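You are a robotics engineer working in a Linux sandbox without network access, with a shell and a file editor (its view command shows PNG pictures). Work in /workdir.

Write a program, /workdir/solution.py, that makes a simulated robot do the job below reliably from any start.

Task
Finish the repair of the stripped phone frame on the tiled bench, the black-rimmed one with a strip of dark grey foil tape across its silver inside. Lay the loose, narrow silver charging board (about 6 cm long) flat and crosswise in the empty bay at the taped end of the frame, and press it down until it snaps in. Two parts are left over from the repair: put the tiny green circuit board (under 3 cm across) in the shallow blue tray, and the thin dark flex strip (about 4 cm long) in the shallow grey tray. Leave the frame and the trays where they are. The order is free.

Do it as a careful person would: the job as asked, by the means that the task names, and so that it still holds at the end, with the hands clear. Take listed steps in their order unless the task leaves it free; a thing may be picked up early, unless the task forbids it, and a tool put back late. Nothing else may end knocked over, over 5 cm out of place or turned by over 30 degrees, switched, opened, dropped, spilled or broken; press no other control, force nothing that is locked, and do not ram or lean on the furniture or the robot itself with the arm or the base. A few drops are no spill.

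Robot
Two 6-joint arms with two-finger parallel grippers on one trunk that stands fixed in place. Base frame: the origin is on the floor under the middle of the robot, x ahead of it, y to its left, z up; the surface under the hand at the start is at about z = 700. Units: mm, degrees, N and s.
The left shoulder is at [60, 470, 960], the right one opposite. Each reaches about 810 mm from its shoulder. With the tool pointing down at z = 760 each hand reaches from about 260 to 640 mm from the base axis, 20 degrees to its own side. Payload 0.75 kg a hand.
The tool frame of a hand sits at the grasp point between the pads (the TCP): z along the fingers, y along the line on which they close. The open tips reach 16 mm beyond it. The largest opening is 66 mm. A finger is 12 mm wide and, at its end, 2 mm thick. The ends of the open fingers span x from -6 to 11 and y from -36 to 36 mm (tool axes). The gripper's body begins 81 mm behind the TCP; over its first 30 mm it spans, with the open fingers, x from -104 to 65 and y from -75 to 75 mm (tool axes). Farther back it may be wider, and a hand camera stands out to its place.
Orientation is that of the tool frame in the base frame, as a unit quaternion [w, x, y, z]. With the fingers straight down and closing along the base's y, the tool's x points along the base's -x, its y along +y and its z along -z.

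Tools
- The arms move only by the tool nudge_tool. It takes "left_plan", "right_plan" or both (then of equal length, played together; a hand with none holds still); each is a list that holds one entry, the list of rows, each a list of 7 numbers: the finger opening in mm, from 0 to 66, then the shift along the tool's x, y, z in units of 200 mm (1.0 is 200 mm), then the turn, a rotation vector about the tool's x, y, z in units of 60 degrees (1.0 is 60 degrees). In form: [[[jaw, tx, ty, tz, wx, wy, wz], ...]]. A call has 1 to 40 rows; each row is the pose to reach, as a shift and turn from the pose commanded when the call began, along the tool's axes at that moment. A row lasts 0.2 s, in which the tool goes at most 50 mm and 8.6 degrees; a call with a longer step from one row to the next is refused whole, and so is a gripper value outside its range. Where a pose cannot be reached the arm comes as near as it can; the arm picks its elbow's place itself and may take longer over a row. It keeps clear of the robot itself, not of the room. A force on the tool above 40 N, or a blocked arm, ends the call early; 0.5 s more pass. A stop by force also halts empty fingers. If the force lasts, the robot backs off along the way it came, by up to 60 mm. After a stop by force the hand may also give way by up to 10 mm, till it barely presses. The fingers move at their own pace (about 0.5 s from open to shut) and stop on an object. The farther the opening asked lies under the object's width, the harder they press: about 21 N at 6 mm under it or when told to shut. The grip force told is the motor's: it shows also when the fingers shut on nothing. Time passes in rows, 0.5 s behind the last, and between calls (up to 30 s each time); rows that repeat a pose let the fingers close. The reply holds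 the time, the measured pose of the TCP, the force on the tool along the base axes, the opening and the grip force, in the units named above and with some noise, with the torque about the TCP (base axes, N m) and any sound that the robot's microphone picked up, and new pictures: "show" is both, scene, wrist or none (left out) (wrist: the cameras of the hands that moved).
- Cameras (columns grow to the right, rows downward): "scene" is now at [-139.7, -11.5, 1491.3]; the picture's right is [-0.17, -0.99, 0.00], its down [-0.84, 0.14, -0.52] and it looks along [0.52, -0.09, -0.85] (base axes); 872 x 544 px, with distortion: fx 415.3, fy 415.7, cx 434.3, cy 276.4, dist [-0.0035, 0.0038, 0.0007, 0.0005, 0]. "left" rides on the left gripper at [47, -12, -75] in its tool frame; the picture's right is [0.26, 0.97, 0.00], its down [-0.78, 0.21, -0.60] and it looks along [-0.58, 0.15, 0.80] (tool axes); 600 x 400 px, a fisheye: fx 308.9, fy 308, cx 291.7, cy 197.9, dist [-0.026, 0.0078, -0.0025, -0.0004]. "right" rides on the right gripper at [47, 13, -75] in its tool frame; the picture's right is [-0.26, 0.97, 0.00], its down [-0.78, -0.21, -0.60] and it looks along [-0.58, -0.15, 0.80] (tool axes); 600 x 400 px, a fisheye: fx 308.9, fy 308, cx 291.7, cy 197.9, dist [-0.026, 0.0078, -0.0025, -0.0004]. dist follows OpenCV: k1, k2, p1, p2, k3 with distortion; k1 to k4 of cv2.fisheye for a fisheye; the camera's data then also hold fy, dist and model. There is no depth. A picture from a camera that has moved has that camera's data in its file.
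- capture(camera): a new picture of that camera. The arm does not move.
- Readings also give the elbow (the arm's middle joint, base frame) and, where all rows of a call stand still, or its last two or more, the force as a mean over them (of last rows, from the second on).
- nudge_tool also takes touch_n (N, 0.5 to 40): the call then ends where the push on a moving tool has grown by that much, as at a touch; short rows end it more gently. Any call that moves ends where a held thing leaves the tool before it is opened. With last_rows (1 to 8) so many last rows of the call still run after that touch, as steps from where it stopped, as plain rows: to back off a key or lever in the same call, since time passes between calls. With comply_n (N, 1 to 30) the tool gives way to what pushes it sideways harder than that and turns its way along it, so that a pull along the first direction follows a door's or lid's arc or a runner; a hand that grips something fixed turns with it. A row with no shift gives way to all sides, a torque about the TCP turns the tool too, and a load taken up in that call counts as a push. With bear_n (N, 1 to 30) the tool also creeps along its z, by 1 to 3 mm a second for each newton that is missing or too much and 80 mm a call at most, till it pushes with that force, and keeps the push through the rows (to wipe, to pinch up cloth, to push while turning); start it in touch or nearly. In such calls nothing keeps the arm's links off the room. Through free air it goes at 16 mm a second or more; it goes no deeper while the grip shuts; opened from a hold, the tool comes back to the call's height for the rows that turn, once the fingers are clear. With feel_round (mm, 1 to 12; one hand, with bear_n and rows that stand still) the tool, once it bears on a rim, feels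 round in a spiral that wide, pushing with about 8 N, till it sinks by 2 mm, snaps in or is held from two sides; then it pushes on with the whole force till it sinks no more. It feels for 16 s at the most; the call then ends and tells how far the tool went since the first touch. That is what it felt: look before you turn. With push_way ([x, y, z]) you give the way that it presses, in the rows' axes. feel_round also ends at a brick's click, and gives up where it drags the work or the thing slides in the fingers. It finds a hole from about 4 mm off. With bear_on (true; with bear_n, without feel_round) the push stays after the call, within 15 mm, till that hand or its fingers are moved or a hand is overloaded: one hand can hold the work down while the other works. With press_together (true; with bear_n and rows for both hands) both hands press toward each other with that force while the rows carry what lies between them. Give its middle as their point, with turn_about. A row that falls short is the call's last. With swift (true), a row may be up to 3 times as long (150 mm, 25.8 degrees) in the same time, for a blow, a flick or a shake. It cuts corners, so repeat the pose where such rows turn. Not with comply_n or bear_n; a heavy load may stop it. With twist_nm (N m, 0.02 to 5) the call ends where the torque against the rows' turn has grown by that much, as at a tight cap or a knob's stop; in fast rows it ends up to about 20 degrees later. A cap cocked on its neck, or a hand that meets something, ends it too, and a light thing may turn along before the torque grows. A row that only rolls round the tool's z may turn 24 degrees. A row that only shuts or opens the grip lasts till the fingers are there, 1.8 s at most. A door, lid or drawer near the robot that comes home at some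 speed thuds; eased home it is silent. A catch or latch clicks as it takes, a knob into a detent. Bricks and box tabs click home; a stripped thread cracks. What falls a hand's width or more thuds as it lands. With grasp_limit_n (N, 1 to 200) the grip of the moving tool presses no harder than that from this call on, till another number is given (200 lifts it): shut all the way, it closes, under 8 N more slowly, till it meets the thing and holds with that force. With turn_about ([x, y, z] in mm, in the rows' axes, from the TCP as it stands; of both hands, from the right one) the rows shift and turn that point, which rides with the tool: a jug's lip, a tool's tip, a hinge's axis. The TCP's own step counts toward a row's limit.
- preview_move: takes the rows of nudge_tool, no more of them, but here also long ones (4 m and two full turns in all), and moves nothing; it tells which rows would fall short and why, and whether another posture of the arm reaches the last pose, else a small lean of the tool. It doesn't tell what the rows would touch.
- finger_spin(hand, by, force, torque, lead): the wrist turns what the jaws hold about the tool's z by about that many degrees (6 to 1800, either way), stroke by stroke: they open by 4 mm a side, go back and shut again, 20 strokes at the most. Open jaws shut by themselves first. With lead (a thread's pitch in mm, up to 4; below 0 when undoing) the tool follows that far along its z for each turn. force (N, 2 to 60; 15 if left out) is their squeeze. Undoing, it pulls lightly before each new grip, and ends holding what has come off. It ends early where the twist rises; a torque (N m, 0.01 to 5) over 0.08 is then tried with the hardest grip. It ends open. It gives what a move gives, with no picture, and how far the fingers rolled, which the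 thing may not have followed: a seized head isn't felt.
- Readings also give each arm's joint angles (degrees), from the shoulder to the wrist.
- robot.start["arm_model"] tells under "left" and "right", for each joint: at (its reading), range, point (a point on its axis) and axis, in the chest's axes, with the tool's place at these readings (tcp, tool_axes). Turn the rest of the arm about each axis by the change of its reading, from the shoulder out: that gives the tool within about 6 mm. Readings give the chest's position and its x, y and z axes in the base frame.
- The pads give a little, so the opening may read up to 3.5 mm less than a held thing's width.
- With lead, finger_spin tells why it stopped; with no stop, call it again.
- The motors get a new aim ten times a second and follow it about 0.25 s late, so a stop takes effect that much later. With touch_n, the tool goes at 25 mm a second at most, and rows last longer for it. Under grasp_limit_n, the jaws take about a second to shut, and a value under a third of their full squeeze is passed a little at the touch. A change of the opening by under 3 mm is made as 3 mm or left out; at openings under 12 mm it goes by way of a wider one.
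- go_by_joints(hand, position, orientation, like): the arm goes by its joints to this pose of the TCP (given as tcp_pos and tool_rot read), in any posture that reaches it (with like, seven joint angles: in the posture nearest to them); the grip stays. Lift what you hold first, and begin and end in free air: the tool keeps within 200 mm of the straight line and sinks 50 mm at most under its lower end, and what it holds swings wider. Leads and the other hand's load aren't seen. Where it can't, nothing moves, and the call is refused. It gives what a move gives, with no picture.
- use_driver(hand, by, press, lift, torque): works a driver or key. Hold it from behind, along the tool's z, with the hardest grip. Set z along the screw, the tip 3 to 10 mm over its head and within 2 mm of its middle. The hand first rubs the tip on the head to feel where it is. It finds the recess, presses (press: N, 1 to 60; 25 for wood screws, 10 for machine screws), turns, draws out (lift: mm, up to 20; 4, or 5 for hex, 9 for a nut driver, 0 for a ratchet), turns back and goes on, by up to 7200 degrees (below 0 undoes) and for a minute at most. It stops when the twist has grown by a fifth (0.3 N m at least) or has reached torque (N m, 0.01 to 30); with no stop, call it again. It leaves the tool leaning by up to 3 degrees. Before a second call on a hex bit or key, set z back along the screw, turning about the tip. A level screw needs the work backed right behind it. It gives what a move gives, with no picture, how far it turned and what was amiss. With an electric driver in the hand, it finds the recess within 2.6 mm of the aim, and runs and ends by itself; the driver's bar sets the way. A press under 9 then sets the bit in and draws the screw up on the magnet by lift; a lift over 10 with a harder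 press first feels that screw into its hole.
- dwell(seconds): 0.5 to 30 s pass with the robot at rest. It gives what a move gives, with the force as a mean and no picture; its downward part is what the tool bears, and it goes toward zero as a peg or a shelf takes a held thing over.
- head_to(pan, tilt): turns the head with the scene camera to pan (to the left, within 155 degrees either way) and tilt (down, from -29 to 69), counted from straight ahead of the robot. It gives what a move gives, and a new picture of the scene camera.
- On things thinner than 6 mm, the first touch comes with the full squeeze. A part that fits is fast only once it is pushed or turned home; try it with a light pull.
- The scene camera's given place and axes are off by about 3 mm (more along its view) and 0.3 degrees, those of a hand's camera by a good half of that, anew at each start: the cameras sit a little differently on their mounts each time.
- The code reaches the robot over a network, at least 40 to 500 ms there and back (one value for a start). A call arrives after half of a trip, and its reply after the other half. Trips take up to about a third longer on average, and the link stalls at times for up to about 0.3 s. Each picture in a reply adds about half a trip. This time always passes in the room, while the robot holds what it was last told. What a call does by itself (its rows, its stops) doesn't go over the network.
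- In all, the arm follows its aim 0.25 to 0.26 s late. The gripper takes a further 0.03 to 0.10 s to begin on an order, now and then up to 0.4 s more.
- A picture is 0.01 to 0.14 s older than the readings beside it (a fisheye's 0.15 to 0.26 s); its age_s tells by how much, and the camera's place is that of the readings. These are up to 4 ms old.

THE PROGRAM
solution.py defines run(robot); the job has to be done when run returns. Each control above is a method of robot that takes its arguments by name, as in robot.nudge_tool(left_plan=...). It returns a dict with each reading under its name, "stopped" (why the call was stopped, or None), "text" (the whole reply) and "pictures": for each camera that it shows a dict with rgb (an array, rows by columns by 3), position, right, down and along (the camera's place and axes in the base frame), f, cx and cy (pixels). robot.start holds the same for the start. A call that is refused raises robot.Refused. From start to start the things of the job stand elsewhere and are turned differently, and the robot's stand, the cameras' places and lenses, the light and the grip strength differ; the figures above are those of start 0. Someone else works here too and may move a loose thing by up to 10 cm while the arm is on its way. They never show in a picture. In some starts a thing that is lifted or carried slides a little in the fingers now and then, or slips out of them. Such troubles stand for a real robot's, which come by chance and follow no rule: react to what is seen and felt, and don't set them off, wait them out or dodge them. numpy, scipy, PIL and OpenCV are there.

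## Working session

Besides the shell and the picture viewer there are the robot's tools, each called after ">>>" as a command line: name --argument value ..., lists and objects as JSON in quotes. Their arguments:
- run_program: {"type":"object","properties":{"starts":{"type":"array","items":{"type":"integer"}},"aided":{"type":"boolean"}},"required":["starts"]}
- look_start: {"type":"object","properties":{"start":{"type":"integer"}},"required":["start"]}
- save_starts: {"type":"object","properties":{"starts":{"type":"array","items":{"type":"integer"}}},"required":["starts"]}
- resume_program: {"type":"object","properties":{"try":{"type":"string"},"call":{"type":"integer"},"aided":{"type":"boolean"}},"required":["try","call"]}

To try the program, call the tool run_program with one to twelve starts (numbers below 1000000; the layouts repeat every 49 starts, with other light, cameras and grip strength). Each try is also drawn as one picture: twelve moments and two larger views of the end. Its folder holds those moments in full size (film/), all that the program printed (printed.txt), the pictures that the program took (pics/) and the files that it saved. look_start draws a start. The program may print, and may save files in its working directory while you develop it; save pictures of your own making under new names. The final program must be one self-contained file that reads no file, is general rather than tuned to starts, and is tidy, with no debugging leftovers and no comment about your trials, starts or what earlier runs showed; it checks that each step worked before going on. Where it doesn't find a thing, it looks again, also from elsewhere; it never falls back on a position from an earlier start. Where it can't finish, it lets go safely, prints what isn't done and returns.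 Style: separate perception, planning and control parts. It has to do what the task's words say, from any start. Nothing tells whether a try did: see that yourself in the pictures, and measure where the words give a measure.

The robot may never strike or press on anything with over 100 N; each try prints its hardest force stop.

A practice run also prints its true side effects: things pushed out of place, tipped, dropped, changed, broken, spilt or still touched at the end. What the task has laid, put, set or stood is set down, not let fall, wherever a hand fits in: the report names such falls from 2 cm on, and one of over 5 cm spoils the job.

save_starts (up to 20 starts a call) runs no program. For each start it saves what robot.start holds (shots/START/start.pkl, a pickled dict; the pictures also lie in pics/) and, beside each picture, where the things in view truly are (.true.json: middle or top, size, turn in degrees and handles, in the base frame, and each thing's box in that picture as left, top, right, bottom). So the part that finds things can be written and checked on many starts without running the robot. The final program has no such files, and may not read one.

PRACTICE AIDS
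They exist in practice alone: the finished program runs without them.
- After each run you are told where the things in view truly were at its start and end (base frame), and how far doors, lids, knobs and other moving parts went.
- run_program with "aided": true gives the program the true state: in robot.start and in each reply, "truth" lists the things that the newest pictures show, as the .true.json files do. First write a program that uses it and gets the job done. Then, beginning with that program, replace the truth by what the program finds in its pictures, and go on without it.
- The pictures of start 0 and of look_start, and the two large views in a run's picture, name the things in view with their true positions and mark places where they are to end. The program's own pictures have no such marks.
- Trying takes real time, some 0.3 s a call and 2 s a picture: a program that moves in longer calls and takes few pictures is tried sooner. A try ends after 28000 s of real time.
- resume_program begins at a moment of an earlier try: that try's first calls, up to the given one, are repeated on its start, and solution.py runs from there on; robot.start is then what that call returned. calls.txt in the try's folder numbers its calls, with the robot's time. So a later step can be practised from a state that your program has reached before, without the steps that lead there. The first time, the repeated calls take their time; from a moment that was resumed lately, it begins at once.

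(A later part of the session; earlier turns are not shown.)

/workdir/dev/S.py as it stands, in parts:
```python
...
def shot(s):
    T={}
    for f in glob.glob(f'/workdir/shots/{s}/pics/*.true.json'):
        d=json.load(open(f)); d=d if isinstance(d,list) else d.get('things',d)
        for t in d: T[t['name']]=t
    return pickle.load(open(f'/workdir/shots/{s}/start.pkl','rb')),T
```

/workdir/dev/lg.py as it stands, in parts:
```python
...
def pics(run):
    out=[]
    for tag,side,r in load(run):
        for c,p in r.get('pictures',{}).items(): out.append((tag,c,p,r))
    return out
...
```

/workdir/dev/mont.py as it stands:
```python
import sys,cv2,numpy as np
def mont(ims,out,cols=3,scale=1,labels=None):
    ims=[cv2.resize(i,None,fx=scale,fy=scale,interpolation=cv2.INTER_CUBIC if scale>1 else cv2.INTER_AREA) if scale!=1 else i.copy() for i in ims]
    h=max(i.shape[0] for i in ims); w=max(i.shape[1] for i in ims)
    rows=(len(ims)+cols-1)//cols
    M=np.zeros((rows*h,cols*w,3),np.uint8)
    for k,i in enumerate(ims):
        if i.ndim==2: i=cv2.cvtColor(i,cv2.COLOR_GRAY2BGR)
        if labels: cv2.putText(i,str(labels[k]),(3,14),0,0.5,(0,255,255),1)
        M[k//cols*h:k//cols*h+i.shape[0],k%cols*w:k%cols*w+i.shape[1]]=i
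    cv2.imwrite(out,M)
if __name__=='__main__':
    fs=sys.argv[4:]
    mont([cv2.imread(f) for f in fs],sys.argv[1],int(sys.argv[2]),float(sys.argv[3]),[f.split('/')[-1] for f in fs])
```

```bash
cd /workdir && cat src/e_plan.py src/f_control.py
```

```text
@dataclass(frozen=True)
class Grip:
    """A way to pinch a thing, in its own frame: where the fingers stand, the hand's heading,
    and the width and the height of what lies between them."""
    x: float
    y: float
    z: float
    yaw: float
    width: float
    depth: float
    cost: float = 0.0


GRIPS = {STRIP: [Grip(0.0, 0.0, 0.0, -0.5, 5.8, 1.3)],
         GREEN: [Grip(5.1, -1.3, 0.0, 0.0, 22.6, 1.2), Grip(-1.1, -1.5, 0.0, 90.0, 26.9, 1.2, 0.5)],
         BOARD: [Grip(0.0, 4.0, 1.3, 90.0, 8.2, 2.7), Grip(0.0, 4.0, 1.3, 0.0, 7.0, 2.7, 1.0)]}
BOARD_ENDS = [[Grip(x, 0.5, 1.3, yaw, 0.0, 0.0) for yaw in (0.0, 90.0)] for x in (-21.0, 21.0)]
BAY = (-62.5, -0.1, 1.5)   # the middle of the bay's floor, in the frame's own axes
TRAY_FLOOR = 2.0
PLATFORM_X, PLATFORM_Z = 176.0, 834.0   # the front edge of the robot's stand
MAX_STRETCH = 588.0


@dataclass(frozen=True)
class Hold:
    """Which arm takes a thing by which grip, how the hand is turned to it and how far it leans."""
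    side: str
    grip: Grip
    flip: float
    lean: float

    @property
    def jaw(self):
        return self.grip.width + 9.0

    def pose(self, place):
        """The fingertips' place and the tool's rotation when the thing lies at place."""
        grip, yaw = self.grip, place.yaw + self.grip.yaw + self.flip
        bite = grip.depth / max(np.tan(np.radians(abs(self.lean))), 1e-3)
        ahead = np.sign(self.lean) * max(0.0, TIP_HALF - bite / 2)
        return place.point(grip.x, grip.y, grip.z + tip_drop(self.lean)) + ahead * heading(yaw), hand_rotation(yaw, self.lean)


def hand_points(jaw):
    """Points on the outside of the hand, in the tool's axes from the fingertips."""
    fingers = [(x, side * (jaw / 2 + out), -back) for side in (1, -1)
               for back, half, thick in ((0, 5, 2), (8, 7, 6), (16, 9, 10), (24, 12, 13), (50, 22, 23), (80, 34, 33))
               for x in (-half, half) for out in (0, thick)]
    body = [(x, y, -97) for x in (-32, 25) for y in (-75, -25, 25, 75)]
    body += [(x, y, -97) for x in (-108, -70) for y in (-40, 0, 40)] + [(62, y, -78) for y in (-30, 0, 30)]
    return np.array(fingers + body, float)


class World:
    """Where things were last seen, and the room that they leave."""

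    def __init__(self):
        self.places, self.cans = {}, []
        self.front = np.inf   # the bench is known to reach at least this near

    def note(self, place):
        self.places[place.shape] = place
        self.front = min(self.front, place.x + 40)

    def room(self, points, ignore=()):
        """The least distance from points to anything but the bench, less what is unsure about it."""
        x, z = points[:, 0], points[:, 2]
        gaps = [np.maximum(x - PLATFORM_X, z - PLATFORM_Z) - 12]
        gaps += [np.maximum(can.clearance(points) - 15, z - can.z - CAN.height - 8) for can in self.cans]
        for shape, place in self.places.items():
            if shape not in ignore:
                level = place.clearance(points)
                if shape in TRAYS:
                    level = np.abs(level + 6) - 6
                gaps.append(np.maximum(level, z - place.z - shape.height))
        return float(np.min(gaps))

    def strain(self, chain, hold, place, ignore):
        """What speaks against a hold at a place: a stretched arm and little room; infinite if it cannot be."""
        tip, rot = hold.pose(place)
        stretch = max(chain.stretch(tip + lift * UP, rot) for lift in (0, 40))
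        if stretch > MAX_STRETCH:
            return np.inf
        room = self.room(tip + hand_points(hold.jaw + 6) @ rot.T, ignore)
        return np.inf if room < -2 else (max(0, stretch - 535) / 22) ** 2 + (max(0, 15 - room) / 5) ** 2


def plan_holds(world, chains, place, grips, ignore):
    """Every hold that the arms can take on a thing at place, as (cost, hold), the cheapest first."""
    options = []
    for side, grip, flip, lean in product(chains, grips, (0.0, 180.0), range(-30, 31, 5)):
        hold = Hold(side, grip, flip, lean)
        cost = grip.cost + (lean / 12) ** 2 + world.strain(chains[side], hold, place, ignore)
        if cost < np.inf and (spare := chains[side].spare(*hold.pose(place))) > 6:
            options.append((cost + 20 / spare, hold))
    return sorted(options, key=lambda option: option[0])


def plan_transfer(world, chains, place, goals, ignore, failed):
    """The best way to take a thing from place to one of the goals, as (cost, hold, goal).

    Goals are given as (cost, place). Holds like those that failed count as dearer.
    """
    best = (np.inf, None, None)
    for cost, hold in plan_holds(world, chains, place, GRIPS[place.shape], (place.shape,)):
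        cost += sum(1.5 for old in failed if (old.side, old.grip, old.flip) == (hold.side, hold.grip, hold.flip))
        if cost < best[0]:
            more, goal = plan_goal(world, chains[hold.side], hold, place, goals, (place.shape, *ignore))
            best = min(best, (cost + more, hold, goal), key=lambda option: option[0])
    return best


def plan_goal(world, chain, hold, place, goals, ignore):
    """The cheapest of the goals for a thing that is held so and comes from place, as (cost, goal)."""
    options = [(cost + world.strain(chain, hold, goal, ignore) + abs(wrap(goal.yaw - place.yaw)) / 180, goal) for cost, goal in goals]
    for cost, goal in sorted(options, key=lambda option: option[0]):
        if cost < np.inf and (spare := chain.spare(*hold.pose(goal))) > 6:
            return cost + 20 / spare, goal
    return np.inf, None


def tray_goals(part, tray):
    """Places for a part well inside a tray; the middle costs least."""
    return [(np.hypot(x / 50, y / 25) ** 2, Place(part, *tray.point(x, y)[:2], yaw, tray.z + TRAY_FLOOR))
            for x, y, yaw in product((-40, 0, 40), (-15, 0, 15), range(0, 360, 30))]


def relay_goals(world, chains, part, goals, ignore):
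    """Free places amid the bench from which a part can be taken on to the cheapest of the goals."""
    goal = min(goals, key=lambda option: option[0])[1]
    holds = plan_holds(world, chains, goal, GRIPS[part], (part, *ignore))[:6]
    others = [place for shape, place in world.places.items() if shape is not part]
    relays = []
    for x, y in product(world.front + np.array([0, 40, 80]), range(-200, 201, 40)):
        if holds and min(other.clearance([x, y, BENCH_Z]) for other in others) > part.radius + 20:
            for place in (Place(part, x, y, yaw) for yaw in range(0, 360, 30)):
                relays += [(cost + world.strain(chains[hold.side], hold, place, (part,)), place, hold) for cost, hold in holds]
    relays = sorted((relay for relay in relays if relay[0] < np.inf), key=lambda relay: relay[0])[:200]
    return [(cost, place) for cost, place, hold in relays if chains[hold.side].spare(*hold.pose(place)) > 20]


def bay_place(frame):
    """Where the charging board belongs: crosswise in the bay, its socket toward the frame's end."""
    x, y, z = frame.point(*BAY)
    return Place(BOARD, x, y, frame.yaw + 90.0, z)


def plan_travel(world, chain, joints, tip, rot, height, points, ignore):
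    """The corners of a way to a pose, crossing at the lowest height from height on that leaves room for points."""
    start, facing, _ = chain.forward(joints)
    for level in height + np.array([0, 18, 45, 80, 120, 180]):
        corners = [(np.r_[start[:2], max(start[2], level)], facing), (np.r_[tip[:2], max(tip[2], level)], rot)]
        begin = chain.posture(*corners[0])
        poses = map(chain.forward, chain.straight(joints if begin is None else begin, *corners[1]))
        if all(world.room(at + points @ turned.T, ignore) > 9 for at, turned, _ in poses):
            break
    return corners + [(tip, rot)]


def plan_view(world, chain, spot):
    """A pose from which the hand's camera shows the bench around spot."""
    yaw = np.degrees(np.arctan2(*(spot - chain.shoulder)[1::-1]))
    for back, height in product((40, 80, 120, 160, 0), (90, 170)):
        tip, rot = np.r_[spot[:2], BENCH_Z + height] - back * heading(yaw), hand_rotation(yaw)
        if chain.stretch(tip, rot) < 560 and world.room(tip + hand_points(66.0) @ rot.T) > 5 and chain.spare(tip, rot) > 6:
            return tip, rot
    return np.array([380.0, np.clip(spot[1], -260, 260), BENCH_Z + 200]), hand_rotation(0)


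# ------------------------------------------------------------------ control

class Arm:
    """One arm, moved so that it ends where it is meant to in spite of its soft, sticky joints.

    Each joint only follows once its aim leads by LAG. A move adds that lead in the direction of
    travel and takes it away again at the end, so that the arm rests without creeping.
    """

    GIVE = np.array([0.28, 0.38, 0.24, 1.0, 0.5, 1.5])      # degrees per N m

    def __init__(self, robot, side):
        self.robot, self.side = robot, side
        self.chain, self.eye = Chain(side, robot.start), HandEye(side, robot.start)
        self.jaw, self.snaps = 66.0, 0
        self.read(robot.start)
        self.aim = self.joints.copy()

    def read(self, reply):
        self.reply = reply
        tcp, self.read_rot = tool_reading(reply, self.side)
        self.read_tip = tcp + self.read_rot @ TIP
        told = np.array(reply[self.side + "_joint angles"])[Chain.MOVING]
        exact = self.chain.inverse(self.read_tip, self.read_rot, told)
        self.joints = told if exact is None else exact
        self.gap = reply[self.side + "_finger_gap"]
        self.snaps += any(sound in str(reply.get("heard")) for sound in ("snap", "click"))
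        self.force = np.array(reply.get(self.side + "_mean force") or reply[self.side + "_force"], float)

    @property
    def tip(self):
        return self.eye.true_pose(self.read_tip, self.read_rot)[0]

    @property
    def rot(self):
        return self.eye.true_pose(self.read_tip, self.read_rot)[1]

    def engage(self):
        """Command the pose that the arm stands in, so that the aims from here on are known exactly."""
        self.aim = self.joints.copy()
        tip, rot, _ = self.chain.forward(self.aim)
        x, y, z, w = Rotation.from_matrix(rot).as_quat().tolist()
        self.read(self.robot.go_by_joints(hand=self.side, position=(tip - rot @ TIP).tolist(), orientation=[w, x, y, z],
                                          like=list(self.reply[self.side + "_joint angles"])))

    def play(self, aims, show=False, **options):
        """Send one row for each set of joint aims, and more rows between those that lie far apart."""
        steps = zip([self.aim, *aims], aims)
        aims = [aim for old, new in steps for aim in np.linspace(old, new, 1 + self.chain.rows(old, new))[1:]]
        while aims:
            tip, rot, _ = self.chain.forward(self.aim)
            rows = []
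            for aim in aims[:40]:
                to_tip, to_rot, _ = self.chain.forward(aim)
                shift, spin = rot.T @ (to_tip - to_rot @ TIP - tip + rot @ TIP), turn_vector(rot.T @ to_rot)
                if np.linalg.norm(spin) > 160:
                    break
                rows.append([float(self.jaw), *(shift / 200).tolist(), *(spin / 60).tolist()])
            self.aim, aims = aims[len(rows) - 1], aims[len(rows):]
            if show and not aims:
                options["show"] = "wrist"
            self.read(self.robot.nudge_tool(**{self.side + "_plan": [rows]}, **options))
            stop = self.reply["stopped"]
            if stop:
                self.engage()
                raise Trouble(f"the {self.side} arm was stopped: {stop}")

    def route(self, tip, rot, pace):
        return self.chain.straight(self.joints, *self.eye.read_pose(tip, rot), pace)

    def leads(self, way):
        """The aims that take the joints along a way, the lead first."""
        steps = np.diff(way, axis=0)
        sense = np.clip(steps * len(steps) / 0.06, -1, 1)
        aims = []
        for joints, share in zip(way, [0.8 * sense[0], *sense]):
            sag, lag = self.chain.softness(joints)
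            aims.append(joints - sag + share * lag)
        return aims

    def resting(self, joints):
        return joints - self.chain.softness(joints)[0]

    def move(self, tip, rot, pace=16.0):
        """Go straight to a pose, pace mm in each row, and rest there."""
        way = self.route(tip, rot, pace)
        aims = self.leads(way)
        self.play(aims + [aims[-1]] * 3 + [self.resting(way[-1])])
        trace("move", self.side, tip, "miss", self.tip - tip)

    def miss(self, tip, rot):
        return np.r_[tip - self.tip, turn_vector(rot @ self.rot.T)]

    def is_at(self, tip, rot, within, height):
        """Whether the hand is within so many mm and degrees of a pose, and within height of its height."""
        miss = self.miss(tip, rot)
        return np.hypot(*miss[:2]) < within and abs(miss[2]) < height and np.abs(miss[3:]).max() < within + 0.2

    def settle(self, tip, rot, within, height):
        """Edge toward a nearby pose till the hand is there."""
        weights = np.array([1.0, 1.0, 1.0, 0.8, 0.8, 0.8])
        share, last = np.full(6, 0.75), np.zeros(6)
        for attempt in range(8):
            if self.is_at(tip, rot, within, height):
                break
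            miss = self.miss(tip, rot)
            slopes = self.chain.forward(self.joints)[2] * weights[:, None]
            step = np.linalg.solve(slopes.T @ slopes + 0.3 * np.eye(6), slopes.T @ (miss * weights))
            stuck = np.abs(step) > 0.6 * np.abs(last)
            share, last = np.where(step * last > 0, np.minimum(share + 0.1 * stuck, 1.2), 0.75), step
            sag, lag = self.chain.softness(self.joints + step)
            rest = self.joints + step - sag
            self.play([rest + share * lag * np.clip(step / 0.06, -1, 1)] * 6 + [rest])
        trace("settled", attempt, self.miss(tip, rot))

    def pushing(self, joints, force):
        """The aims with which the arm pushes straight down with so many N."""
        torques = np.degrees(self.chain.forward(joints)[2][:3].T @ (-force * UP)) / 1000
        return self.resting(joints) + self.GIVE * torques

    def touch_down(self, tip, rot, pace=2.0):
        """Go slowly to a pose just under a surface, and lean on it lightly."""
        way = self.route(tip, rot, pace)
        aims = self.leads(way)
        self.play(aims + [aims[-1]] * 2 + [self.pushing(way[-1], 2.5)] * 3)

    def press(self, force):
        """Push straight down on what the fingertips touch, up to force, and ease off again."""
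        forces = [*np.arange(3.0, force, 2.0), *[force] * 6, *np.arange(force, 0.0, -8.0), 0.0]
        self.play([self.pushing(self.joints, part) for part in forces])

    def grip(self, jaw, **options):
        self.jaw = jaw
        self.play([self.aim] * 6, **options)

    def look(self):
        self.play([self.aim], show=True)
        return self.eye.picture(self.reply)
```

```bash
cd /workdir && cat src/g_job.py dev/dbg.py dev/main.py dev/e5.py dev/trials.py dev/lg.py dev/S.py
```

```text
# ------------------------------------------------------------------ the job

CARRY_Z = BENCH_Z + 22    # the least height at which the fingertips carry a part across
CRUISE_Z = BENCH_Z + 70   # and at which they cross empty
SIDES = {"left": 1, "right": -1}
WIDE = 66.0
SQUEEZE = 8.0
ATTEMPTS = 6


class Job:
    """The steps of the repair, each checked by what the cameras and the fingers tell."""

    def __init__(self, robot):
        self.robot, self.world = robot, World()
        self.arms = {side: Arm(robot, side) for side in SIDES}
        self.chains = {side: arm.chain for side, arm in self.arms.items()}
        self.failed = {part: [] for part in GRIPS}
        self.carried = None   # the hold on the part in hand, and the place that it came from
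        for arm in self.arms.values():
            arm.engage()

    # ---- getting about

    def travel(self, arm, tip, rot):
        """Go to a pose over whatever lies between, and no higher than need be with a part in hand."""
        points, height, pace, ignore = hand_points(max(arm.jaw, arm.gap)), CRUISE_Z, 20.0, ()
        if self.carried and self.carried[0].side == arm.side:
            hold, source = self.carried
            at, facing = hold.pose(source)
            load = (source.shape.corners() @ yawed(source.yaw).T + source.origin - at) @ facing
            points, height, pace, ignore = np.vstack([points, load]), CARRY_Z, 10.0, (source.shape,)
        for corner, facing in plan_travel(self.world, arm.chain, arm.joints, tip, rot, height, points, ignore):
            if not arm.is_at(corner, facing, 5.0, 5.0):
                arm.move(corner, facing, pace)

    def park(self, arm):
        """Take a hand out of the other one's way and out of the head camera's view."""
        spot = np.array([380.0, SIDES[arm.side] * 260.0, BENCH_Z + 340])
        if np.linalg.norm(arm.tip - spot) > 30:
            if arm.tip[2] < BENCH_Z + 160:
                arm.move(np.r_[arm.tip[:2], BENCH_Z + 170], arm.rot, 20.0)
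            arm.move(spot, hand_rotation(0), 30.0)

    def take_turn(self, side):
        for other in self.arms.values():
            if other.side != side:
                self.park(other)
        return self.arms[side]

    # ---- finding things

    def overview(self, pan=0.0):
        """Look over the bench with the head camera; give each thing's likely places."""
        for arm in self.arms.values():
            self.park(arm)
        picture = Picture(self.robot.head_to(pan=pan, tilt=54.0)["pictures"]["scene"])
        self.world.cans = find_cans(picture) or self.world.cans
        likely = survey(picture)
        for shape, places in likely.items():
            if places and (shape in LARGE or shape not in self.world.places):
                self.world.note(places[0])
        return likely

    def see(self, arm, shape, radius, picture=None, ground=BENCH):
        """Find a thing again in the hand's picture, within radius of where it was."""
        place = arm.eye.locate(picture or arm.look(), self.world.places[shape], radius, ground)
        if place is None:
            raise Lost(shape)
        self.world.note(place)
        return place

    def hints(self, shape):
        """Where to look for a lost thing: where it was, where the head camera suggests, then everywhere."""
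        if shape in self.world.places:
            yield self.world.places[shape]
        for pan in (0.0, 20.0):
            yield from self.overview(pan)[shape][:2]
        for y, x in product((-320, -160, 0, 160, 320), (300, 480)):
            yield Place(shape, x, y, 0.0)

    def find(self, shape):
        """Search for a thing until a hand's camera shows it."""
        for hint in self.hints(shape):
            arm = self.take_turn("left" if hint.y > 0 else "right")
            arm.jaw = WIDE
            self.travel(arm, *plan_view(self.world, arm.chain, hint.origin))
            picture = arm.look()
            for tray in (None, *(tray for tray in TRAYS if shape not in LARGE and tray in self.world.places)):
                if tray is None:
                    place = arm.eye.locate(picture, hint, 130)
                elif self.world.places[tray].clearance(hint.origin) < 60:
                    place = arm.eye.locate(picture, replace(hint, z=BENCH_Z + TRAY_FLOOR), 130, tray.paint[-1][1])
                if place is not None:
                    self.world.note(place)
                    return
        raise Trouble(f"the {shape.name} is nowhere to be seen")

    # ---- taking and setting down

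    def approach(self, part, goals, ignore):
        """Bring the best hand over a part; give its hold, the goal, and whether that is only a stop on the way."""
        for _ in range(4):
            planned = self.world.places[part]
            cost, hold, goal = plan_transfer(self.world, self.chains, planned, goals, ignore, self.failed[part])
            relay = hold is None
            if relay:
                stops = relay_goals(self.world, self.chains, part, goals, ignore)
                cost, hold, goal = plan_transfer(self.world, self.chains, planned, stops, (), self.failed[part])
            if hold is None:
                raise Trouble(f"neither hand can take the {part.name} to its place")
            trace("PLAN", cost, relay, hold, goal)
            arm = self.take_turn(hold.side)
            tip, rot = hold.pose(planned)
            arm.jaw = WIDE
            self.travel(arm, tip + 40 * UP, rot)
            place = self.see(arm, part, 130)
            if np.linalg.norm(place.origin - planned.origin) < 25 and abs(wrap(place.yaw - planned.yaw)) < 15:
                return hold, goal, relay
        raise Trouble(f"the {part.name} does not stay in its place")

    def pinch(self, part, hold):
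        """From above a part, close in on it by sight, pinch it and lift it a little."""
        arm = self.arms[hold.side]
        arm.jaw = hold.jaw
        tip, rot = hold.pose(self.world.places[part])
        arm.move(tip + 16 * UP, rot, 8.0)
        tip, rot = hold.pose(self.see(arm, part, 12))
        arm.move(tip + 5 * UP, rot, 4.0)
        for _ in range(4):
            tip, rot = hold.pose(self.see(arm, part, 5))
            if arm.is_at(tip + 4 * UP, rot, 0.9, 1.5):
                break
            arm.settle(tip + 4 * UP, rot, 0.6, 1.2)
        arm.touch_down(tip - UP, rot)
        trace("down", arm.tip - tip, turn_vector(arm.rot @ rot.T), arm.force)
        arm.grip(0.0, grasp_limit_n=SQUEEZE)
        trace("shut", arm.gap, arm.tip - tip, arm.force, arm.reply[arm.side + "_finger_force"])
        self.carried = (hold, self.world.places[part])
        if self.holding():
            arm.move(arm.tip + 12 * UP, rot, 3.0)
        if not self.holding():
            self.failed[part].append(hold)
            raise Trouble(f"the fingers missed the {part.name}")

    def holding(self):
        hold = self.carried[0]
        return hold.grip.width - 4 < self.arms[hold.side].gap < hold.grip.width + 3

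    def pick(self, part, goals, ignore=()):
        """Take a part with a hold that suits one of the goals, by way of a stop on the bench if need be."""
        for _ in range(3):
            hold, goal, relay = self.approach(part, goals, ignore)
            self.pinch(part, hold)
            if not relay:
                return hold, goal
            self.set_down(goal)
        raise Trouble(f"neither hand can take the {part.name} to its place")

    def set_down(self, goal):
        """Lay the part in hand down at goal and let go."""
        hold = self.carried[0]
        arm, (tip, rot) = self.arms[hold.side], hold.pose(goal)
        self.travel(arm, tip + 14 * UP, rot)
        arm.touch_down(tip - 4 * UP, rot, 3.0)
        trace("set down", arm.tip - tip, arm.force)
        self.world.note(goal)
        self.let_go()

    def let_go(self, rise=30.0):
        hold, self.carried = self.carried[0], None
        arm = self.arms[hold.side]
        arm.play([arm.resting(arm.joints)] * 2)
        arm.grip(hold.jaw)
        arm.move(arm.tip + rise * UP, arm.rot, 5.0)

    # ---- the left-over parts

    def in_tray(self, part, tray):
        return self.world.places[tray].clearance(self.world.places[part].origin) < -12

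    def sort(self, part, tray):
        """Put a left-over part in its tray."""
        if not self.in_tray(part, tray):
            hold, goal = self.pick(part, tray_goals(part, self.world.places[tray]))
            arm, (tip, rot) = self.arms[hold.side], hold.pose(goal)
            self.travel(arm, tip + 38 * UP, rot)
            self.see(arm, tray, 24)
            self.set_down(goal)
            arm.grip(WIDE)
            self.see(arm, part, 40, ground=tray.paint[-1][1])
        if not self.in_tray(part, tray):
            raise Trouble(f"the {part.name} is not in the {tray.name}")

    # ---- the charging board

    def lay_board(self):
        """Take the charging board by its socket, bring it over the catches by sight and push it in."""
        hold, _ = self.pick(BOARD, [(0.0, bay_place(self.world.places[FRAME]))], (FRAME,))
        arm, source = self.arms[hold.side], self.carried[1]
        tip, rot = hold.pose(source)
        grasp = rot.T @ yawed(source.yaw), rot.T @ (source.origin - tip)

        def over_bay(height):
            bay = bay_place(self.world.places[FRAME])
            facing = yawed(bay.yaw) @ grasp[0].T
            return bay.origin + height * UP - facing @ grasp[1], facing

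        def sight(picture):
            pose = arm.eye.track_board(picture, arm.rot @ grasp[0], arm.tip + arm.rot @ grasp[1], (4, 4))
            if pose is None:
                raise Trouble("the charging board does not show in the hand")
            return arm.rot.T @ pose[0], arm.rot.T @ (pose[1] - arm.tip)

        grasp = sight(arm.look())
        self.travel(arm, *over_bay(22))
        for radius, height in ((110, 12.0), (10, 6.0), (5, 5.0), (5, 5.0), (5, 5.0), (5, 5.0)):
            picture = arm.look()
            grasp = sight(picture)
            self.see(arm, FRAME, radius, picture)
            trace("over bay", arm.miss(*over_bay(0)), tr(arm))
            if height > 5:
                arm.move(*over_bay(height), 4.0)
            elif arm.is_at(*over_bay(height), 0.5, 1.5):
                break
            else:
                arm.settle(*over_bay(height), 0.35, 1.2)
        arm.touch_down(*over_bay(0.5))
        trace("laid", arm.miss(*over_bay(0)), arm.force, tr(arm))
        self.world.note(bay_place(self.world.places[FRAME]))
        arm.press(25.0)
        trace("pressed", arm.miss(*over_bay(0)), arm.force, tr(arm))
        self.let_go(16.0)
        return arm

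    def inspect_bay(self, arm):
        """The charging board's shift and turn from its seat, in its own axes, or None if it is not near it."""
        arm.grip(WIDE)
        picture = arm.look()
        bay = bay_place(self.see(arm, FRAME, 15, picture))
        pose = arm.eye.track_board(picture, yawed(bay.yaw), bay.origin, (4, 4))
        trace("inspect", pose and bay.local(pose[1]), pose and turn_vector(yawed(bay.yaw).T @ pose[0]), tr(arm))
        return pose and (bay.local(pose[1]), turn_vector(yawed(bay.yaw).T @ pose[0]))

    def press_ends(self, force):
        """Press each end of the charging board under its catch, with shut fingertips."""
        for grips in BOARD_ENDS:
            bay = bay_place(self.world.places[FRAME])

            def effort(option):
                miss = self.arms[option[1].side].miss(*option[1].pose(bay))
                return option[0] + np.linalg.norm(miss[:3]) / 50 + np.linalg.norm(miss[3:]) / 10

            hold = min(plan_holds(self.world, self.chains, bay, grips, (BOARD, FRAME)), key=effort)[1]
            arm = self.take_turn(hold.side)
            arm.jaw = 0.0
            tip, rot = hold.pose(bay)
            if np.linalg.norm(arm.tip - tip) > 60:
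                self.travel(arm, tip + 25 * UP, rot)
            arm.move(tip + 10 * UP, rot, 6.0)
            tip, rot = hold.pose(bay_place(self.see(arm, FRAME, 15)))
            arm.settle(tip + 10 * UP, rot, 1.2, 3.0)
            arm.touch_down(tip - UP, rot, 3.0)
            trace("on end", hold.lean, arm.tip - tip, arm.force, tr(arm))
            arm.press(force)
            trace("pressed end", arm.tip - tip, arm.force, tr(arm))
            arm.move(arm.tip + 14 * UP, rot, 5.0)
        return arm

    def fit_board(self):
        """Lay the charging board in the bay and press it home."""
        arm = self.lay_board()
        self.inspect_bay(arm)
        arm = self.press_ends(30.0)
        arm.move(*BOARD_VIEW(self, arm), 6.0)
        self.inspect_bay(arm)

    # ---- the whole

    def recover(self):
        """Lay down what is still in hand where it came from, and get the hands off the bench."""
        if self.carried and self.holding():
            self.set_down(self.carried[1])
        elif self.carried:
            hold, source = self.carried
            self.world.note(replace(source, x=self.arms[hold.side].tip[0], y=self.arms[hold.side].tip[1]))
            self.let_go()

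    def carry_out(self, step, *things):
        """Do a step, looking afresh and trying again where it fails; give what went wrong last, if it never worked."""
        lost = [shape for shape in things if shape not in self.world.places]
        for _ in range(ATTEMPTS):
            try:
                self.recover()
                while lost:
                    self.find(lost[0])
                    del lost[0]
                step()
                return None
            except (Trouble, self.robot.Refused) as trouble:
                trace("TROUBLE", repr(trouble))
                lost, reason = lost or [getattr(trouble, "shape", things[0])], str(trouble)
        return reason


def BOARD_VIEW(job, arm):
    bay = bay_place(job.world.places[FRAME])
    return bay.origin + 18 * UP, arm.rot


def work(robot):
    job = Job(robot)
    job.overview()
    steps = {"the flex strip is not in the grey tray": (lambda: job.sort(STRIP, GREY_TRAY), STRIP, GREY_TRAY),
             "the green board is not in the blue tray": (lambda: job.sort(GREEN, BLUE_TRAY), GREEN, BLUE_TRAY),
             "the charging board is not snapped in": (job.fit_board, BOARD, FRAME)}
    for failure, step in steps.items():
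        reason = job.carry_out(*step)
        if reason:
            print(f"Not done: {failure} ({reason}).")
    job.recover()
    for arm in job.arms.values():
        job.park(arm)
import pickle as _pk
np.set_printoptions(precision=2, suppress=True, linewidth=200)
LOG=[]
def trace(*a):
    a=[round(float(x),2) if isinstance(x,(float,np.floating)) else (f'{x.shape.name}({x.x:.1f},{x.y:.1f},{x.yaw:.1f})' if isinstance(x,Place) else x) for x in a]
    print(f'[{len(LOG)}]',*a,file=open('say.txt','a'))
def truth(r,name):
    for t in r.get('truth',[]):
        if t['name']==name: return t
class Spy:
    def __init__(s,robot): s._r=robot; s.start=robot.start; s.Refused=robot.Refused; LOG.append(('start',None,robot.start))
    def __getattr__(s,n):
        f=getattr(s._r,n)
        def g(**kw):
            r=f(**kw); LOG.append((n,kw,r))
            if r.get('stopped'): trace('STOPPED',r['stopped'])
            extra=[l for l in r.get('text','').split('\n') if 'sound' in l or 'click' in l or 'heard' in l]
            if extra: trace('SOUND',extra)
            return r
        return g
def dump(): _pk.dump(LOG,open('log.pkl','wb'))
def tr(A):
    t=truth(A.reply,'charging board'); f=truth(A.reply,'stripped phone frame')
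    c=[(x['name'][:4],x['now']) for x in A.reply.get('truth',[]) if 'catch' in x['name']]
    if not(t and f): return c
    d=(np.array(t['centre'])-f['centre'])@yawed(f['yaw'])
    return f"T {d[0]+62.5:.1f} {d[1]:.1f} z{t['foot_top_z']} yaw{wrap(t['yaw']-f['yaw'],180)} tilt{t['tilt']} {c}"
def run(robot):
    robot=Spy(robot)
    try: work(robot)
    finally: dump()
def run(robot):
    robot=Spy(robot)
    try: main(robot)
    finally: dump()
TNAME={STRIP:'black flex strip',GREEN:'small circuit board',BOARD:'charging board'}
def main(robot):
    J=Job(robot); J.overview(); rng=np.random.default_rng(int(abs(robot.start['left_tcp_pos'][0])*10))
    for part,tray,n in ((GREEN,BLUE_TRAY,24),(STRIP,GREY_TRAY,12)):
        hold,goal,_=J.approach(part,tray_goals(part,J.world.places[tray]),())
        A=J.arms[hold.side]; w=hold.grip.width; A.jaw=hold.jaw
        tip,rot=hold.pose(J.world.places[part]); A.move(tip+16*UP,rot,8.0); J.see(A,part,12); A.move(tip+8*UP,rot,4.0)
        modes=list(rng.permutation(['lim5','pos1.5','pos3','full']*(n//4))); downs=rng.permutation([0,3,8]*(n//3)); rolls=rng.permutation([-1.2,0,1.2]*(n//3)); leans=rng.permutation([0,12]*(n//2))
        for mode,down,roll,lean in zip(modes,downs,rolls,leans):
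            h=replace(hold,lean=lean); out={}
            def pose():
                tip,rot=h.pose(J.world.places[part]); return tip,turn(-rot[:,0]*roll)@rot
            try:
                J.see(A,part,30); tip,rot=pose()
                if not A.is_at(tip+6*UP,rot,3,4): A.move(tip+6*UP,rot,3.0); J.see(A,part,8); tip,rot=pose()
                A.settle(tip+5*UP,rot,0.8,2.5)
                way=A.route(tip-1.5*UP,rot,2.0); aims=A.leads(way); A.play(aims+[aims[-1]]*2+[A.pushing(way[-1],down)]*3)
                out['z']=round(A.tip[2]-tip[2],2); out['y']=round((A.tip-tip)@rot[:,1],1); out['roll']=round(roll-turn_vector(A.rot@rot.T)@rot[:,0],2); out['stage']='close'
                if mode=='lim5': A.grip(0.0,grasp_limit_n=5)
                elif mode=='full': A.grip(0.0,grasp_limit_n=200)
                else:
                    A.jaw=w-float(mode[3:]); js=[w+6,w+3]*(w>12)+[A.jaw]*5
                    A.read(robot.nudge_tool(**{A.side+'_plan':[[[j,0,0,0,0,0,0] for j in js]]},grasp_limit_n=200))
                    if A.reply['stopped']: st=A.reply['stopped']; A.engage(); raise Trouble(st)
                out.update(gap=A.gap,F=A.reply[A.side+'_finger_force'],z2=round(A.tip[2]-tip[2],2),stage='lift')
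                A.move(A.tip+8*UP,rot,2.0); t=truth(A.reply,TNAME[part])
                out.update(gap2=A.gap,F2=A.reply[A.side+'_finger_force'],t=t and (t['foot_top_z'],t['tilt']),stage='OK' if A.gap>w-4 else 'empty')
                A.move(tip+1.0*UP,rot,2.0)
            except Lost: trace('lost'); J.find(part); tip,rot=hold.pose(J.world.places[part]); J.travel(A,tip+10*UP,rot)
            except Trouble as e: out['why']='force' if 'force' in str(e) else 'left' if 'left the' in str(e) else str(e)
            trace('TRIAL',part.name[:5],mode,down,roll,lean,' '.join(f'{k}={v}' for k,v in out.items()))
            A.grip(hold.jaw); A.move(np.r_[A.tip[:2],707],A.rot,3.0)
import sys,re; sys.path.insert(0,'/workdir/dev')
from S import *
run=sys.argv[1]; L=load(run); last={}
for l in open(rundir(run)+'/say.txt'):
    m=re.match(r'\[(\d+)\] TRIAL (\S+)\s+(.*)',l)
    if not m: continue
    i=int(m[1]); n={'green':'small circuit board','flex':'black flex strip','charg':'charging board'}[m[2]]
    t=None
    for j in range(i,min(i+6,len(L))):
        if 'pictures' in L[j][2] and L[j][2]['pictures'] and truth(L[j][2],n): t=truth(L[j][2],n); break
    if t is None: print(i,m[2],'unseen',m[3][:40]); continue
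    c=np.array(t['centre']); d=np.linalg.norm(c-last.get(n,c)); last[n]=c
    if d>4: print(i,m[2],'moved',round(d),c,t['yaw'],m[3][:110])
import pickle,sys,cv2,numpy as np,glob
sys.path.insert(0,'/workdir/dev')
from mont import mont
def rundir(run):
    a=str(run).split('_')
    return sorted(glob.glob(f'/workdir/runs/{int(a[0]):03d}_'+(f'start{a[1]}' if len(a)>1 else '*')))[0]
def load(run):
    d=rundir(run)
    return pickle.load(open(d+'/log.pkl','rb'))
def pics(run):
    out=[]
    for tag,side,r in load(run):
        for c,p in r.get('pictures',{}).items(): out.append((tag,c,p,r))
    return out
if __name__=='__main__':
    P=pics(sys.argv[1]); idx=[int(a) for a in sys.argv[4:]] or range(len(P))
    mont([P[i][2]['rgb'][:,:,::-1] for i in idx],'/workdir/pics/a.png',int(sys.argv[2]),float(sys.argv[3]),[f'{i} {P[i][0]}' for i in idx])
# offline access to the sources
import sys,glob,pickle
sys.path.insert(0,'/workdir/dev')
import types
_m=types.ModuleType('sol'); sys.modules['sol']=_m
_src=''.join(open(f).read() for f in sorted(glob.glob('/workdir/src/[a-z]_*.py')))
exec(compile(_src,'/workdir/dev/_all.py','exec'),_m.__dict__); open('/workdir/dev/_all.py','w').write(_src)
_m.trace=lambda *a:None
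from sol import *
from lg import load,rundir,pics
from mont import mont
np.set_printoptions(precision=2,suppress=True,linewidth=220)
def truth(r,name):
    for t in r.get('truth',[]):
        if t['name']==name: return t
def draw(pic,place,col=(0,0,255),im=None,s=1):
    if im is None: im=cv2.resize(pic.rgb[:,:,::-1],None,fx=s,fy=s,interpolation=cv2.INTER_CUBIC)
    pts,_=place.shape.edges(place.local(pic.eye))
    px=pic.pixels(pts@yawed(place.yaw).T+place.origin)
    for p,ok in zip(px,pic.shows(px)):
        cv2.circle(im,tuple((((p+0.5)*s-0.5)*16).astype(int)),12,col if ok else (128,128,128),-1,cv2.LINE_AA,4)
    return im
import json
TN={'black flex strip':STRIP,'small circuit board':GREEN,'charging board':BOARD,'stripped phone frame':FRAME,'blue board tray':BLUE_TRAY,'grey scrap tray':GREY_TRAY}
YOFF={'black flex strip':-22,'small circuit board':-6,'charging board':90}
def shot(s):
    T={}
    for f in glob.glob(f'/workdir/shots/{s}/pics/*.true.json'):
        d=json.load(open(f)); d=d if isinstance(d,list) else d.get('things',d)
        for t in d: T[t['name']]=t
    return pickle.load(open(f'/workdir/shots/{s}/start.pkl','rb')),T
```

```bash
cd /workdir && grep TRIAL runs/014_start15/say.txt | cut -c1-190; python3 - <<'E'
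import sys; sys.path.insert(0,'dev')
from S import *
st,T=shot(15)
for k,v in T.items(): print(k,{a:b for a,b in v.items() if a not in('name','box')})
E
```

```text
[18] TRIAL green lim5 8 -1.2 0 z=-0.27 y=0.2 roll=-0.86 stage=lift gap=22.4 F=3.4 z2=-0.45 why=left
[26] TRIAL green full 8 1.2 0 
[35] TRIAL green lim5 0 -1.2 12 z=-0.19 y=-0.3 roll=-1.32 stage=close why=force
[45] TRIAL green lim5 3 -1.2 12 z=0.7 y=-0.3 roll=-1.27 stage=lift gap=22.3 F=6.6 z2=0.8 why=left
[54] TRIAL green pos1.5 3 -1.2 0 z=0.32 y=-0.6 roll=-1.27 stage=close why=left
[63] TRIAL green pos1.5 0 1.2 0 z=0.29 y=-0.2 roll=1.3 stage=lift gap=22.3 F=7.3 z2=0.6 why=left
[72] TRIAL green full 8 1.2 0 z=0.26 y=0.3 roll=1.2 stage=lift gap=21.6 F=28.6 z2=0.16 why=left
[82] TRIAL green pos3 0 -1.2 12 z=0.49 y=0.2 roll=-1.08 stage=lift gap=21.9 F=13.1 z2=0.39 why=left
[92] TRIAL green pos1.5 8 -1.2 0 z=-0.04 y=0.1 roll=-1.03 stage=lift gap=22.3 F=8.0 z2=-0.25 why=left
[102] TRIAL green pos3 8 1.2 0 z=-0.4 y=0.1 roll=1.14 stage=lift gap=22.1 F=12.5 z2=-0.3 why=force
[112] TRIAL green pos3 0 1.2 0 z=-0.13 y=0.1 roll=1.28 stage=OK gap=21.6 F=10.6 z2=0.28 gap2=21.4 F2=10.0 t=([707.0, 708.0], 1)
[122] TRIAL green full 3 0.0 12 z=0.11 y=0.4 roll=-0.02 stage=OK gap=21.6 F=28.8 z2=0.12 gap2=21.6 F2=29.2 t=([708.0, 709.0], 0)
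[132] TRIAL green lim5 3 1.2 0 z=-0.1 y=-0.3 roll=1.09 stage=lift gap=22.4 F=5.0 z2=0.12 why=left
[141] TRIAL green pos1.5 3 0.0 0 z=-0.21 y=-0.2 roll=-0.22 stage=OK gap=22.3 F=8.6 z2=-0.11 gap2=22.3 F2=7.7 t=([708.0, 710.0], 0)
[153] TRIAL green lim5 8 -1.2 12 z=0.23 y=-0.3 roll=-1.52 stage=lift gap=22.3 F=5.3 z2=-0.07 why=left
[162] TRIAL green pos1.5 0 -1.2 12 z=0.3 y=0.7 roll=-1.19 stage=lift gap=21.9 F=7.1 z2=0.5 why=left
[174] TRIAL green pos3 8 0.0 12 z=-0.01 y=-0.0 roll=-0.01 stage=OK gap=22.1 F=13.0 z2=0.09 gap2=22.1 F2=13.0 t=([708.0, 709.0], 0)
[183] TRIAL green lim5 8 0.0 12 z=-0.1 y=0.4 roll=0.09 stage=empty gap=29.7 F=4.1 z2=-0.1 gap2=0.0 F2=5.7 t=([700.0, 701.0], 0)
[190] TRIAL green full 0 0.0 12 z=-0.14 y=-0.0 roll=-0.11 stage=OK gap=21.8 F=28.6 z2=0.06 gap2=21.8 F2=28.8 t=([707.0, 708.0], 0)
[203] TRIAL green pos3 3 1.2 0 z=-0.62 y=-0.3 roll=1.05 stage=lift gap=22.0 F=13.1 z2=-0.4 why=left
[214] TRIAL green pos3 0 0.0 12 z=-0.09 y=0.3 roll=-0.13 stage=OK gap=22.1 F=14.0 z2=0.01 gap2=22.1 F2=13.8 t=([707.0, 708.0], 0)
[224] TRIAL green full 3 0.0 0 z=-0.39 y=0.0 roll=0.03 stage=lift gap=21.7 F=28.7 z2=-0.27 why=left
[235] TRIAL green pos1.5 0 0.0 12 z=0.02 y=-0.5 roll=-0.14 stage=OK gap=22.3 F=8.0 z2=0.12 gap2=22.3 F2=8.0 t=([706.0, 708.0], 0)
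[245] TRIAL green full 3 1.2 12 z=0.29 y=0.0 roll=1.11 stage=lift gap=21.6 F=29.3 z2=-0.01 why=left
[275] TRIAL flex  pos1.5 3 0.0 0 z=1.45 y=0.7 roll=0.25 stage=OK gap=5.6 F=4.2 z2=1.55 gap2=5.6 F2=4.3 t=([708.0, 709.0], 0)
[292] TRIAL flex  pos1.5 3 -1.2 12 z=1.5 y=0.3 roll=-0.81 stage=OK gap=5.5 F=5.9 z2=1.5 gap2=5.6 F2=5.1 t=([709.0, 710.0], 1)
[309] TRIAL flex  pos3 3 -1.2 12 z=1.61 y=1.1 roll=-0.7 stage=OK gap=5.0 F=12.0 z2=1.51 gap2=5.0 F2=12.1 t=([707.0, 709.0], 1)
[326] TRIAL flex  pos1.5 0 1.2 0 z=1.4 y=1.3 roll=1.52 stage=lift gap=5.4 F=6.3 z2=1.39 why=left
[335] TRIAL flex  full 8 0.0 0 z=1.17 y=-0.3 roll=0.07 stage=OK gap=5.0 F=29.3 z2=1.27 gap2=5.0 F2=29.0 t=([708.0, 710.0], 0)
[341] TRIAL flex  full 0 0.0 0 z=1.74 y=1.0 roll=0.2 stage=close why=force
[348] TRIAL flex  pos3 0 0.0 0 z=1.42 y=-1.1 roll=0.03 stage=lift gap=5.2 F=12.0 z2=1.53 why=left
[356] TRIAL flex  lim5 3 -1.2 0 z=1.69 y=-1.8 roll=-1.24 stage=OK gap=5.3 F=5.8 z2=1.6 gap2=5.3 F2=5.6 t=([708.0, 711.0], 2)
[366] TRIAL flex  lim5 8 1.2 12 z=1.29 y=-0.3 roll=1.1 stage=empty gap=10.2 F=4.9 z2=1.29 gap2=0.0 F2=22.6 t=([700.0, 701.0], 0)
[374] TRIAL flex  pos3 8 1.2 12 z=1.29 y=-0.0 roll=1.27 stage=OK gap=5.3 F=13.1 z2=1.29 gap2=5.3 F2=12.6 t=([709.0, 710.0], 0)
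[384] TRIAL flex  lim5 0 -1.2 12 z=2.41 y=0.1 roll=-0.95 stage=empty gap=0.0 F=2.7 z2=4.71 gap2=0.0 F2=2.8 t=([700.0, 701.0], 0)
[395] TRIAL flex  full 8 1.2 12 z=1.57 y=0.3 roll=1.1 stage=OK gap=5.0 F=29.9 z2=1.67 gap2=5.0 F2=28.8 t=([709.0, 710.0], 0)
stripped phone frame {'centre': [381.0, -30.0, 703.0], 'size': [150.0, 72.0, 6.0], 'yaw': 8.0, 'tilt': 0, 'foot_top_z': [700.0, 705.0]}
small circuit board {'centre': [320.0, 182.0, 701.0], 'size': [28.0, 24.0, 1.0], 'yaw': 50.0, 'tilt': 0, 'foot_top_z': [700.0, 701.0]}
board tray {'top': [474.0, 194.0, 702.0], 'size': [176.0, 116.0], 'yaw': -85.0}
black flex strip {'centre': [375.0, -238.0, 701.0], 'size': [41.0, 20.0, 1.0], 'yaw': -36.0, 'tilt': 0, 'foot_top_z': [700.0, 701.0]}
scrap tray {'top': [436.0, -359.0, 702.0], 'size': [176.0, 116.0], 'yaw': 166.0}
grey scrap tray {'centre': [436.0, -359.0, 712.0], 'size': [190.0, 130.0, 24.0], 'yaw': 166.0, 'tilt': 0, 'foot_top_z': [700.0, 724.0]}
blue board tray {'centre': [474.0, 194.0, 712.0], 'size': [190.0, 130.0, 24.0], 'yaw': -85.0, 'tilt': 0, 'foot_top_z': [700.0, 724.0]}
charging board {'centre': [370.0, 30.0, 702.0], 'size': [16.0, 62.0, 4.0], 'yaw': -90.0, 'tilt': 0, 'foot_top_z': [700.0, 704.0]}
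foil tape tail {'centre': [343.0, -31.0, 702.0], 'moves': 'turns', 'axis': [0.99, 0.14, 0.0], 'pivot': [344.0, -39.0, 702.0], 'now': -0.2, 'shut_open': [0.0, 100.0]}
gold phone back cover {'centre': [809.0, -318.0, 961.0], 'size': [160.0, 99.0, 7.0], 'yaw': -147.0, 'tilt': 2, 'foot_top_z': [954.0, 968.0]}
foil tape strip {'centre': [346.0, -51.0, 702.0], 'size': [18.0, 24.0, 0.0], 'yaw': 8.0, 'tilt': 0, 'foot_top_z': [702.0, 702.0]}
dark phone frame {'centre': [821.0, -342.0, 955.0], 'size': [143.0, 68.0, 6.0], 'yaw': -152.0, 'tilt': 2, 'foot_top_z': [950.0, 961.0]}
empty red can {'centre': [566.0, 354.0, 768.0], 'size': [54.0, 54.0, 136.0], 'yaw': -132.0, 'tilt': 0, 'foot_top_z': [700.0, 836.0]}
narrow charger lead tip {'centre': [593.0, -543.0, 703.0], 'size': [24.0, 10.0, 6.0], 'yaw': 179.0, 'tilt': 0, 'foot_top_z': [700.0, 705.0]}
wide charger lead tip {'centre': [659.0, -518.0, 703.0], 'size': [24.0, 10.0, 6.0], 'yaw': 135.0, 'tilt': 0, 'foot_top_z': [700.0, 705.0]}
```

```bash
cd /workdir && grep TRIAL runs/014_start52/say.txt | cut -c1-190
```

```text
[22] TRIAL green lim5 0 0.0 12 z=-0.23 y=0.8 roll=0.14 stage=empty gap=20.5 F=7.0 z2=-0.03 gap2=0.0 F2=15.3 t=([700.0, 701.0], 0)
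[33] TRIAL green lim5 3 0.0 0 z=-0.32 y=0.6 roll=0.35 stage=empty gap=0.0 F=25.8 z2=-0.52 gap2=0.0 F2=25.7 t=([700.0, 701.0], 0)
[43] TRIAL green pos3 0 0.0 0 z=-0.49 y=-0.2 roll=0.11 stage=lift gap=21.8 F=15.7 z2=-0.2 why=left
[51] TRIAL green pos1.5 0 -1.2 0 
[59] TRIAL green full 8 1.2 0 z=-0.46 y=-1.4 roll=0.86 stage=empty gap=0.0 F=24.8 z2=0.13 gap2=0.0 F2=24.5 t=([700.0, 701.0], 0)
[71] TRIAL green pos3 3 0.0 12 z=-0.2 y=-0.3 roll=0.07 stage=OK gap=21.6 F=5.0 z2=-0.2 gap2=20.2 F2=0.0 t=([700.0, 701.0], 0)
[81] TRIAL green full 0 1.2 0 z=-0.17 y=0.2 roll=1.3 stage=empty gap=0.0 F=23.3 z2=4.21 gap2=0.0 F2=23.2 t=([700.0, 701.0], 0)
[92] TRIAL green pos3 8 0.0 12 z=-0.34 y=-0.2 roll=-0.02 stage=OK gap=21.4 F=4.5 z2=-0.33 gap2=20.0 F2=0.1 t=([700.0, 701.0], 0)
[103] TRIAL green pos3 8 0.0 12 z=-0.25 y=-0.2 roll=0.09 stage=OK gap=21.1 F=5.5 z2=-0.26 gap2=19.4 F2=0.1 t=([700.0, 701.0], 0)
[111] TRIAL green pos1.5 8 -1.2 12 z=-0.08 y=-0.2 roll=-1.17 stage=close why=left
[121] TRIAL green full 8 1.2 12 z=-0.5 y=-0.1 roll=1.25 stage=empty gap=0.0 F=25.7 z2=0.5 gap2=0.0 F2=25.5 t=([700.0, 701.0], 0)
[131] TRIAL green pos3 3 1.2 0 
[140] TRIAL green lim5 8 1.2 0 z=-0.29 y=-1.5 roll=0.92 stage=empty gap=24.1 F=3.3 z2=-0.39 gap2=0.0 F2=18.5 t=([700.0, 701.0], 0)
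[150] TRIAL green pos1.5 0 -1.2 12 z=0.07 y=0.8 roll=-1.01 stage=close why=left
[163] TRIAL green full 8 -1.2 12 z=-0.03 y=0.3 roll=-1.12 stage=lift gap=21.4 F=32.8 z2=-0.13 why=left
[172] TRIAL green full 3 0.0 12 z=-0.23 y=-0.9 roll=-0.2 stage=lift gap=21.4 F=33.0 z2=-0.13 why=left
[182] TRIAL green pos1.5 3 1.2 12 z=-0.34 y=-0.4 roll=1.1 stage=lift gap=22.0 F=7.3 z2=-0.35 why=left
[199] TRIAL green pos1.5 3 1.2 0 z=5.46 y=-3.1 roll=1.22 stage=OK gap=21.1 F=0.0 z2=5.76 gap2=21.1 F2=0.0 t=([700.0, 701.0], 0)
[216] TRIAL green pos1.5 0 0.0 0 z=12.79 y=-0.4 roll=1.05 stage=OK gap=21.3 F=0.1 z2=13.08 gap2=21.3 F2=0.1 t=([700.0, 701.0], 0)
[233] TRIAL green full 3 -1.2 12 z=12.9 y=1.7 roll=-0.03 stage=empty gap=0.0 F=23.4 z2=12.8 gap2=0.0 F2=23.5 t=([700.0, 701.0], 0)
[250] TRIAL green lim5 3 1.2 0 z=12.91 y=0.7 roll=2.25 stage=empty gap=0.0 F=19.1 z2=12.83 gap2=0.0 F2=18.8 t=([700.0, 701.0], 0)
[267] TRIAL green pos3 0 -1.2 12 z=13.32 y=1.1 roll=-0.01 stage=OK gap=20.0 F=0.1 z2=13.42 gap2=20.0 F2=0.0 t=([700.0, 701.0], 0)
[284] TRIAL green lim5 8 -1.2 0 z=11.34 y=-0.0 roll=-0.29 stage=empty gap=0.0 F=19.2 z2=10.94 gap2=0.0 F2=19.0 t=([700.0, 701.0], 0)
[301] TRIAL green lim5 0 -1.2 0 z=13.05 y=-1.0 roll=-0.51 stage=empty gap=0.0 F=18.5 z2=13.26 gap2=0.0 F2=18.3 t=([700.0, 701.0], 0)
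[320] TRIAL flex  full 3 -1.2 12 z=1.76 y=-0.3 roll=-1.14 stage=lift gap=4.5 F=32.8 z2=1.66 why=left
[332] TRIAL flex  full 8 -1.2 0 z=1.04 y=0.6 roll=-1.13 stage=OK gap=4.7 F=32.9 z2=1.24 gap2=4.7 F2=32.9 t=([709.0, 712.0], 1)
[341] TRIAL flex  pos3 0 1.2 12 z=1.83 y=0.3 roll=1.13 stage=close why=force
[353] TRIAL flex  pos1.5 8 -1.2 0 z=1.15 y=-0.6 roll=-1.55 stage=close why=left
[363] TRIAL flex  pos1.5 3 0.0 0 z=1.22 y=-0.8 roll=-0.42 stage=close why=left
[371] TRIAL flex  full 8 0.0 12 
[380] TRIAL flex  lim5 8 1.2 12 z=1.58 y=-0.3 roll=0.98 stage=lift gap=9.6 F=4.6 z2=1.48 why=force
[387] TRIAL flex  pos3 0 0.0 12 z=1.3 y=-0.5 roll=0.14 stage=OK gap=3.6 F=0.1 z2=1.8 gap2=3.6 F2=0.0 t=([700.0, 701.0], 0)
[399] TRIAL flex  pos1.5 3 1.2 0 z=1.28 y=-0.0 roll=1.25 stage=lift gap=5.5 F=5.0 z2=0.98 why=left
[410] TRIAL flex  lim5 3 1.2 0 z=1.4 y=-0.5 roll=0.96 stage=empty gap=10.3 F=4.3 z2=1.38 gap2=0.0 F2=25.6 t=([700.0, 701.0], 0)
[421] TRIAL flex  lim5 0 -1.2 12 z=1.59 y=-0.1 roll=-1.07 stage=close why=force
[432] TRIAL flex  pos3 0 0.0 0 z=0.88 y=0.1 roll=-0.05 stage=lift gap=4.9 F=14.6 z2=1.01 why=left
```

```bash
cd /workdir && python3 - <<'E'
import sys; sys.path.insert(0,'dev')
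from S import *
P=pics('14_52'); print(len(P),[ (i,p[1]) for i,p in enumerate(P)][:12])
Q=pics('14_15')
ims=[P[i][2]['rgb'][:,:,::-1] for i in (4,7,12,-3)]+[Q[i][2]['rgb'][:,:,::-1] for i in (7,-3)]
mont(ims,'pics/a.png',3,1.0,[str(i) for i in range(6)])
E
```

```text
77 [(0, 'scene'), (1, 'right'), (2, 'left'), (3, 'scene'), (4, 'left'), (5, 'left'), (6, 'left'), (7, 'left'), (8, 'left'), (9, 'left'), (10, 'left'), (11, 'left')]
```

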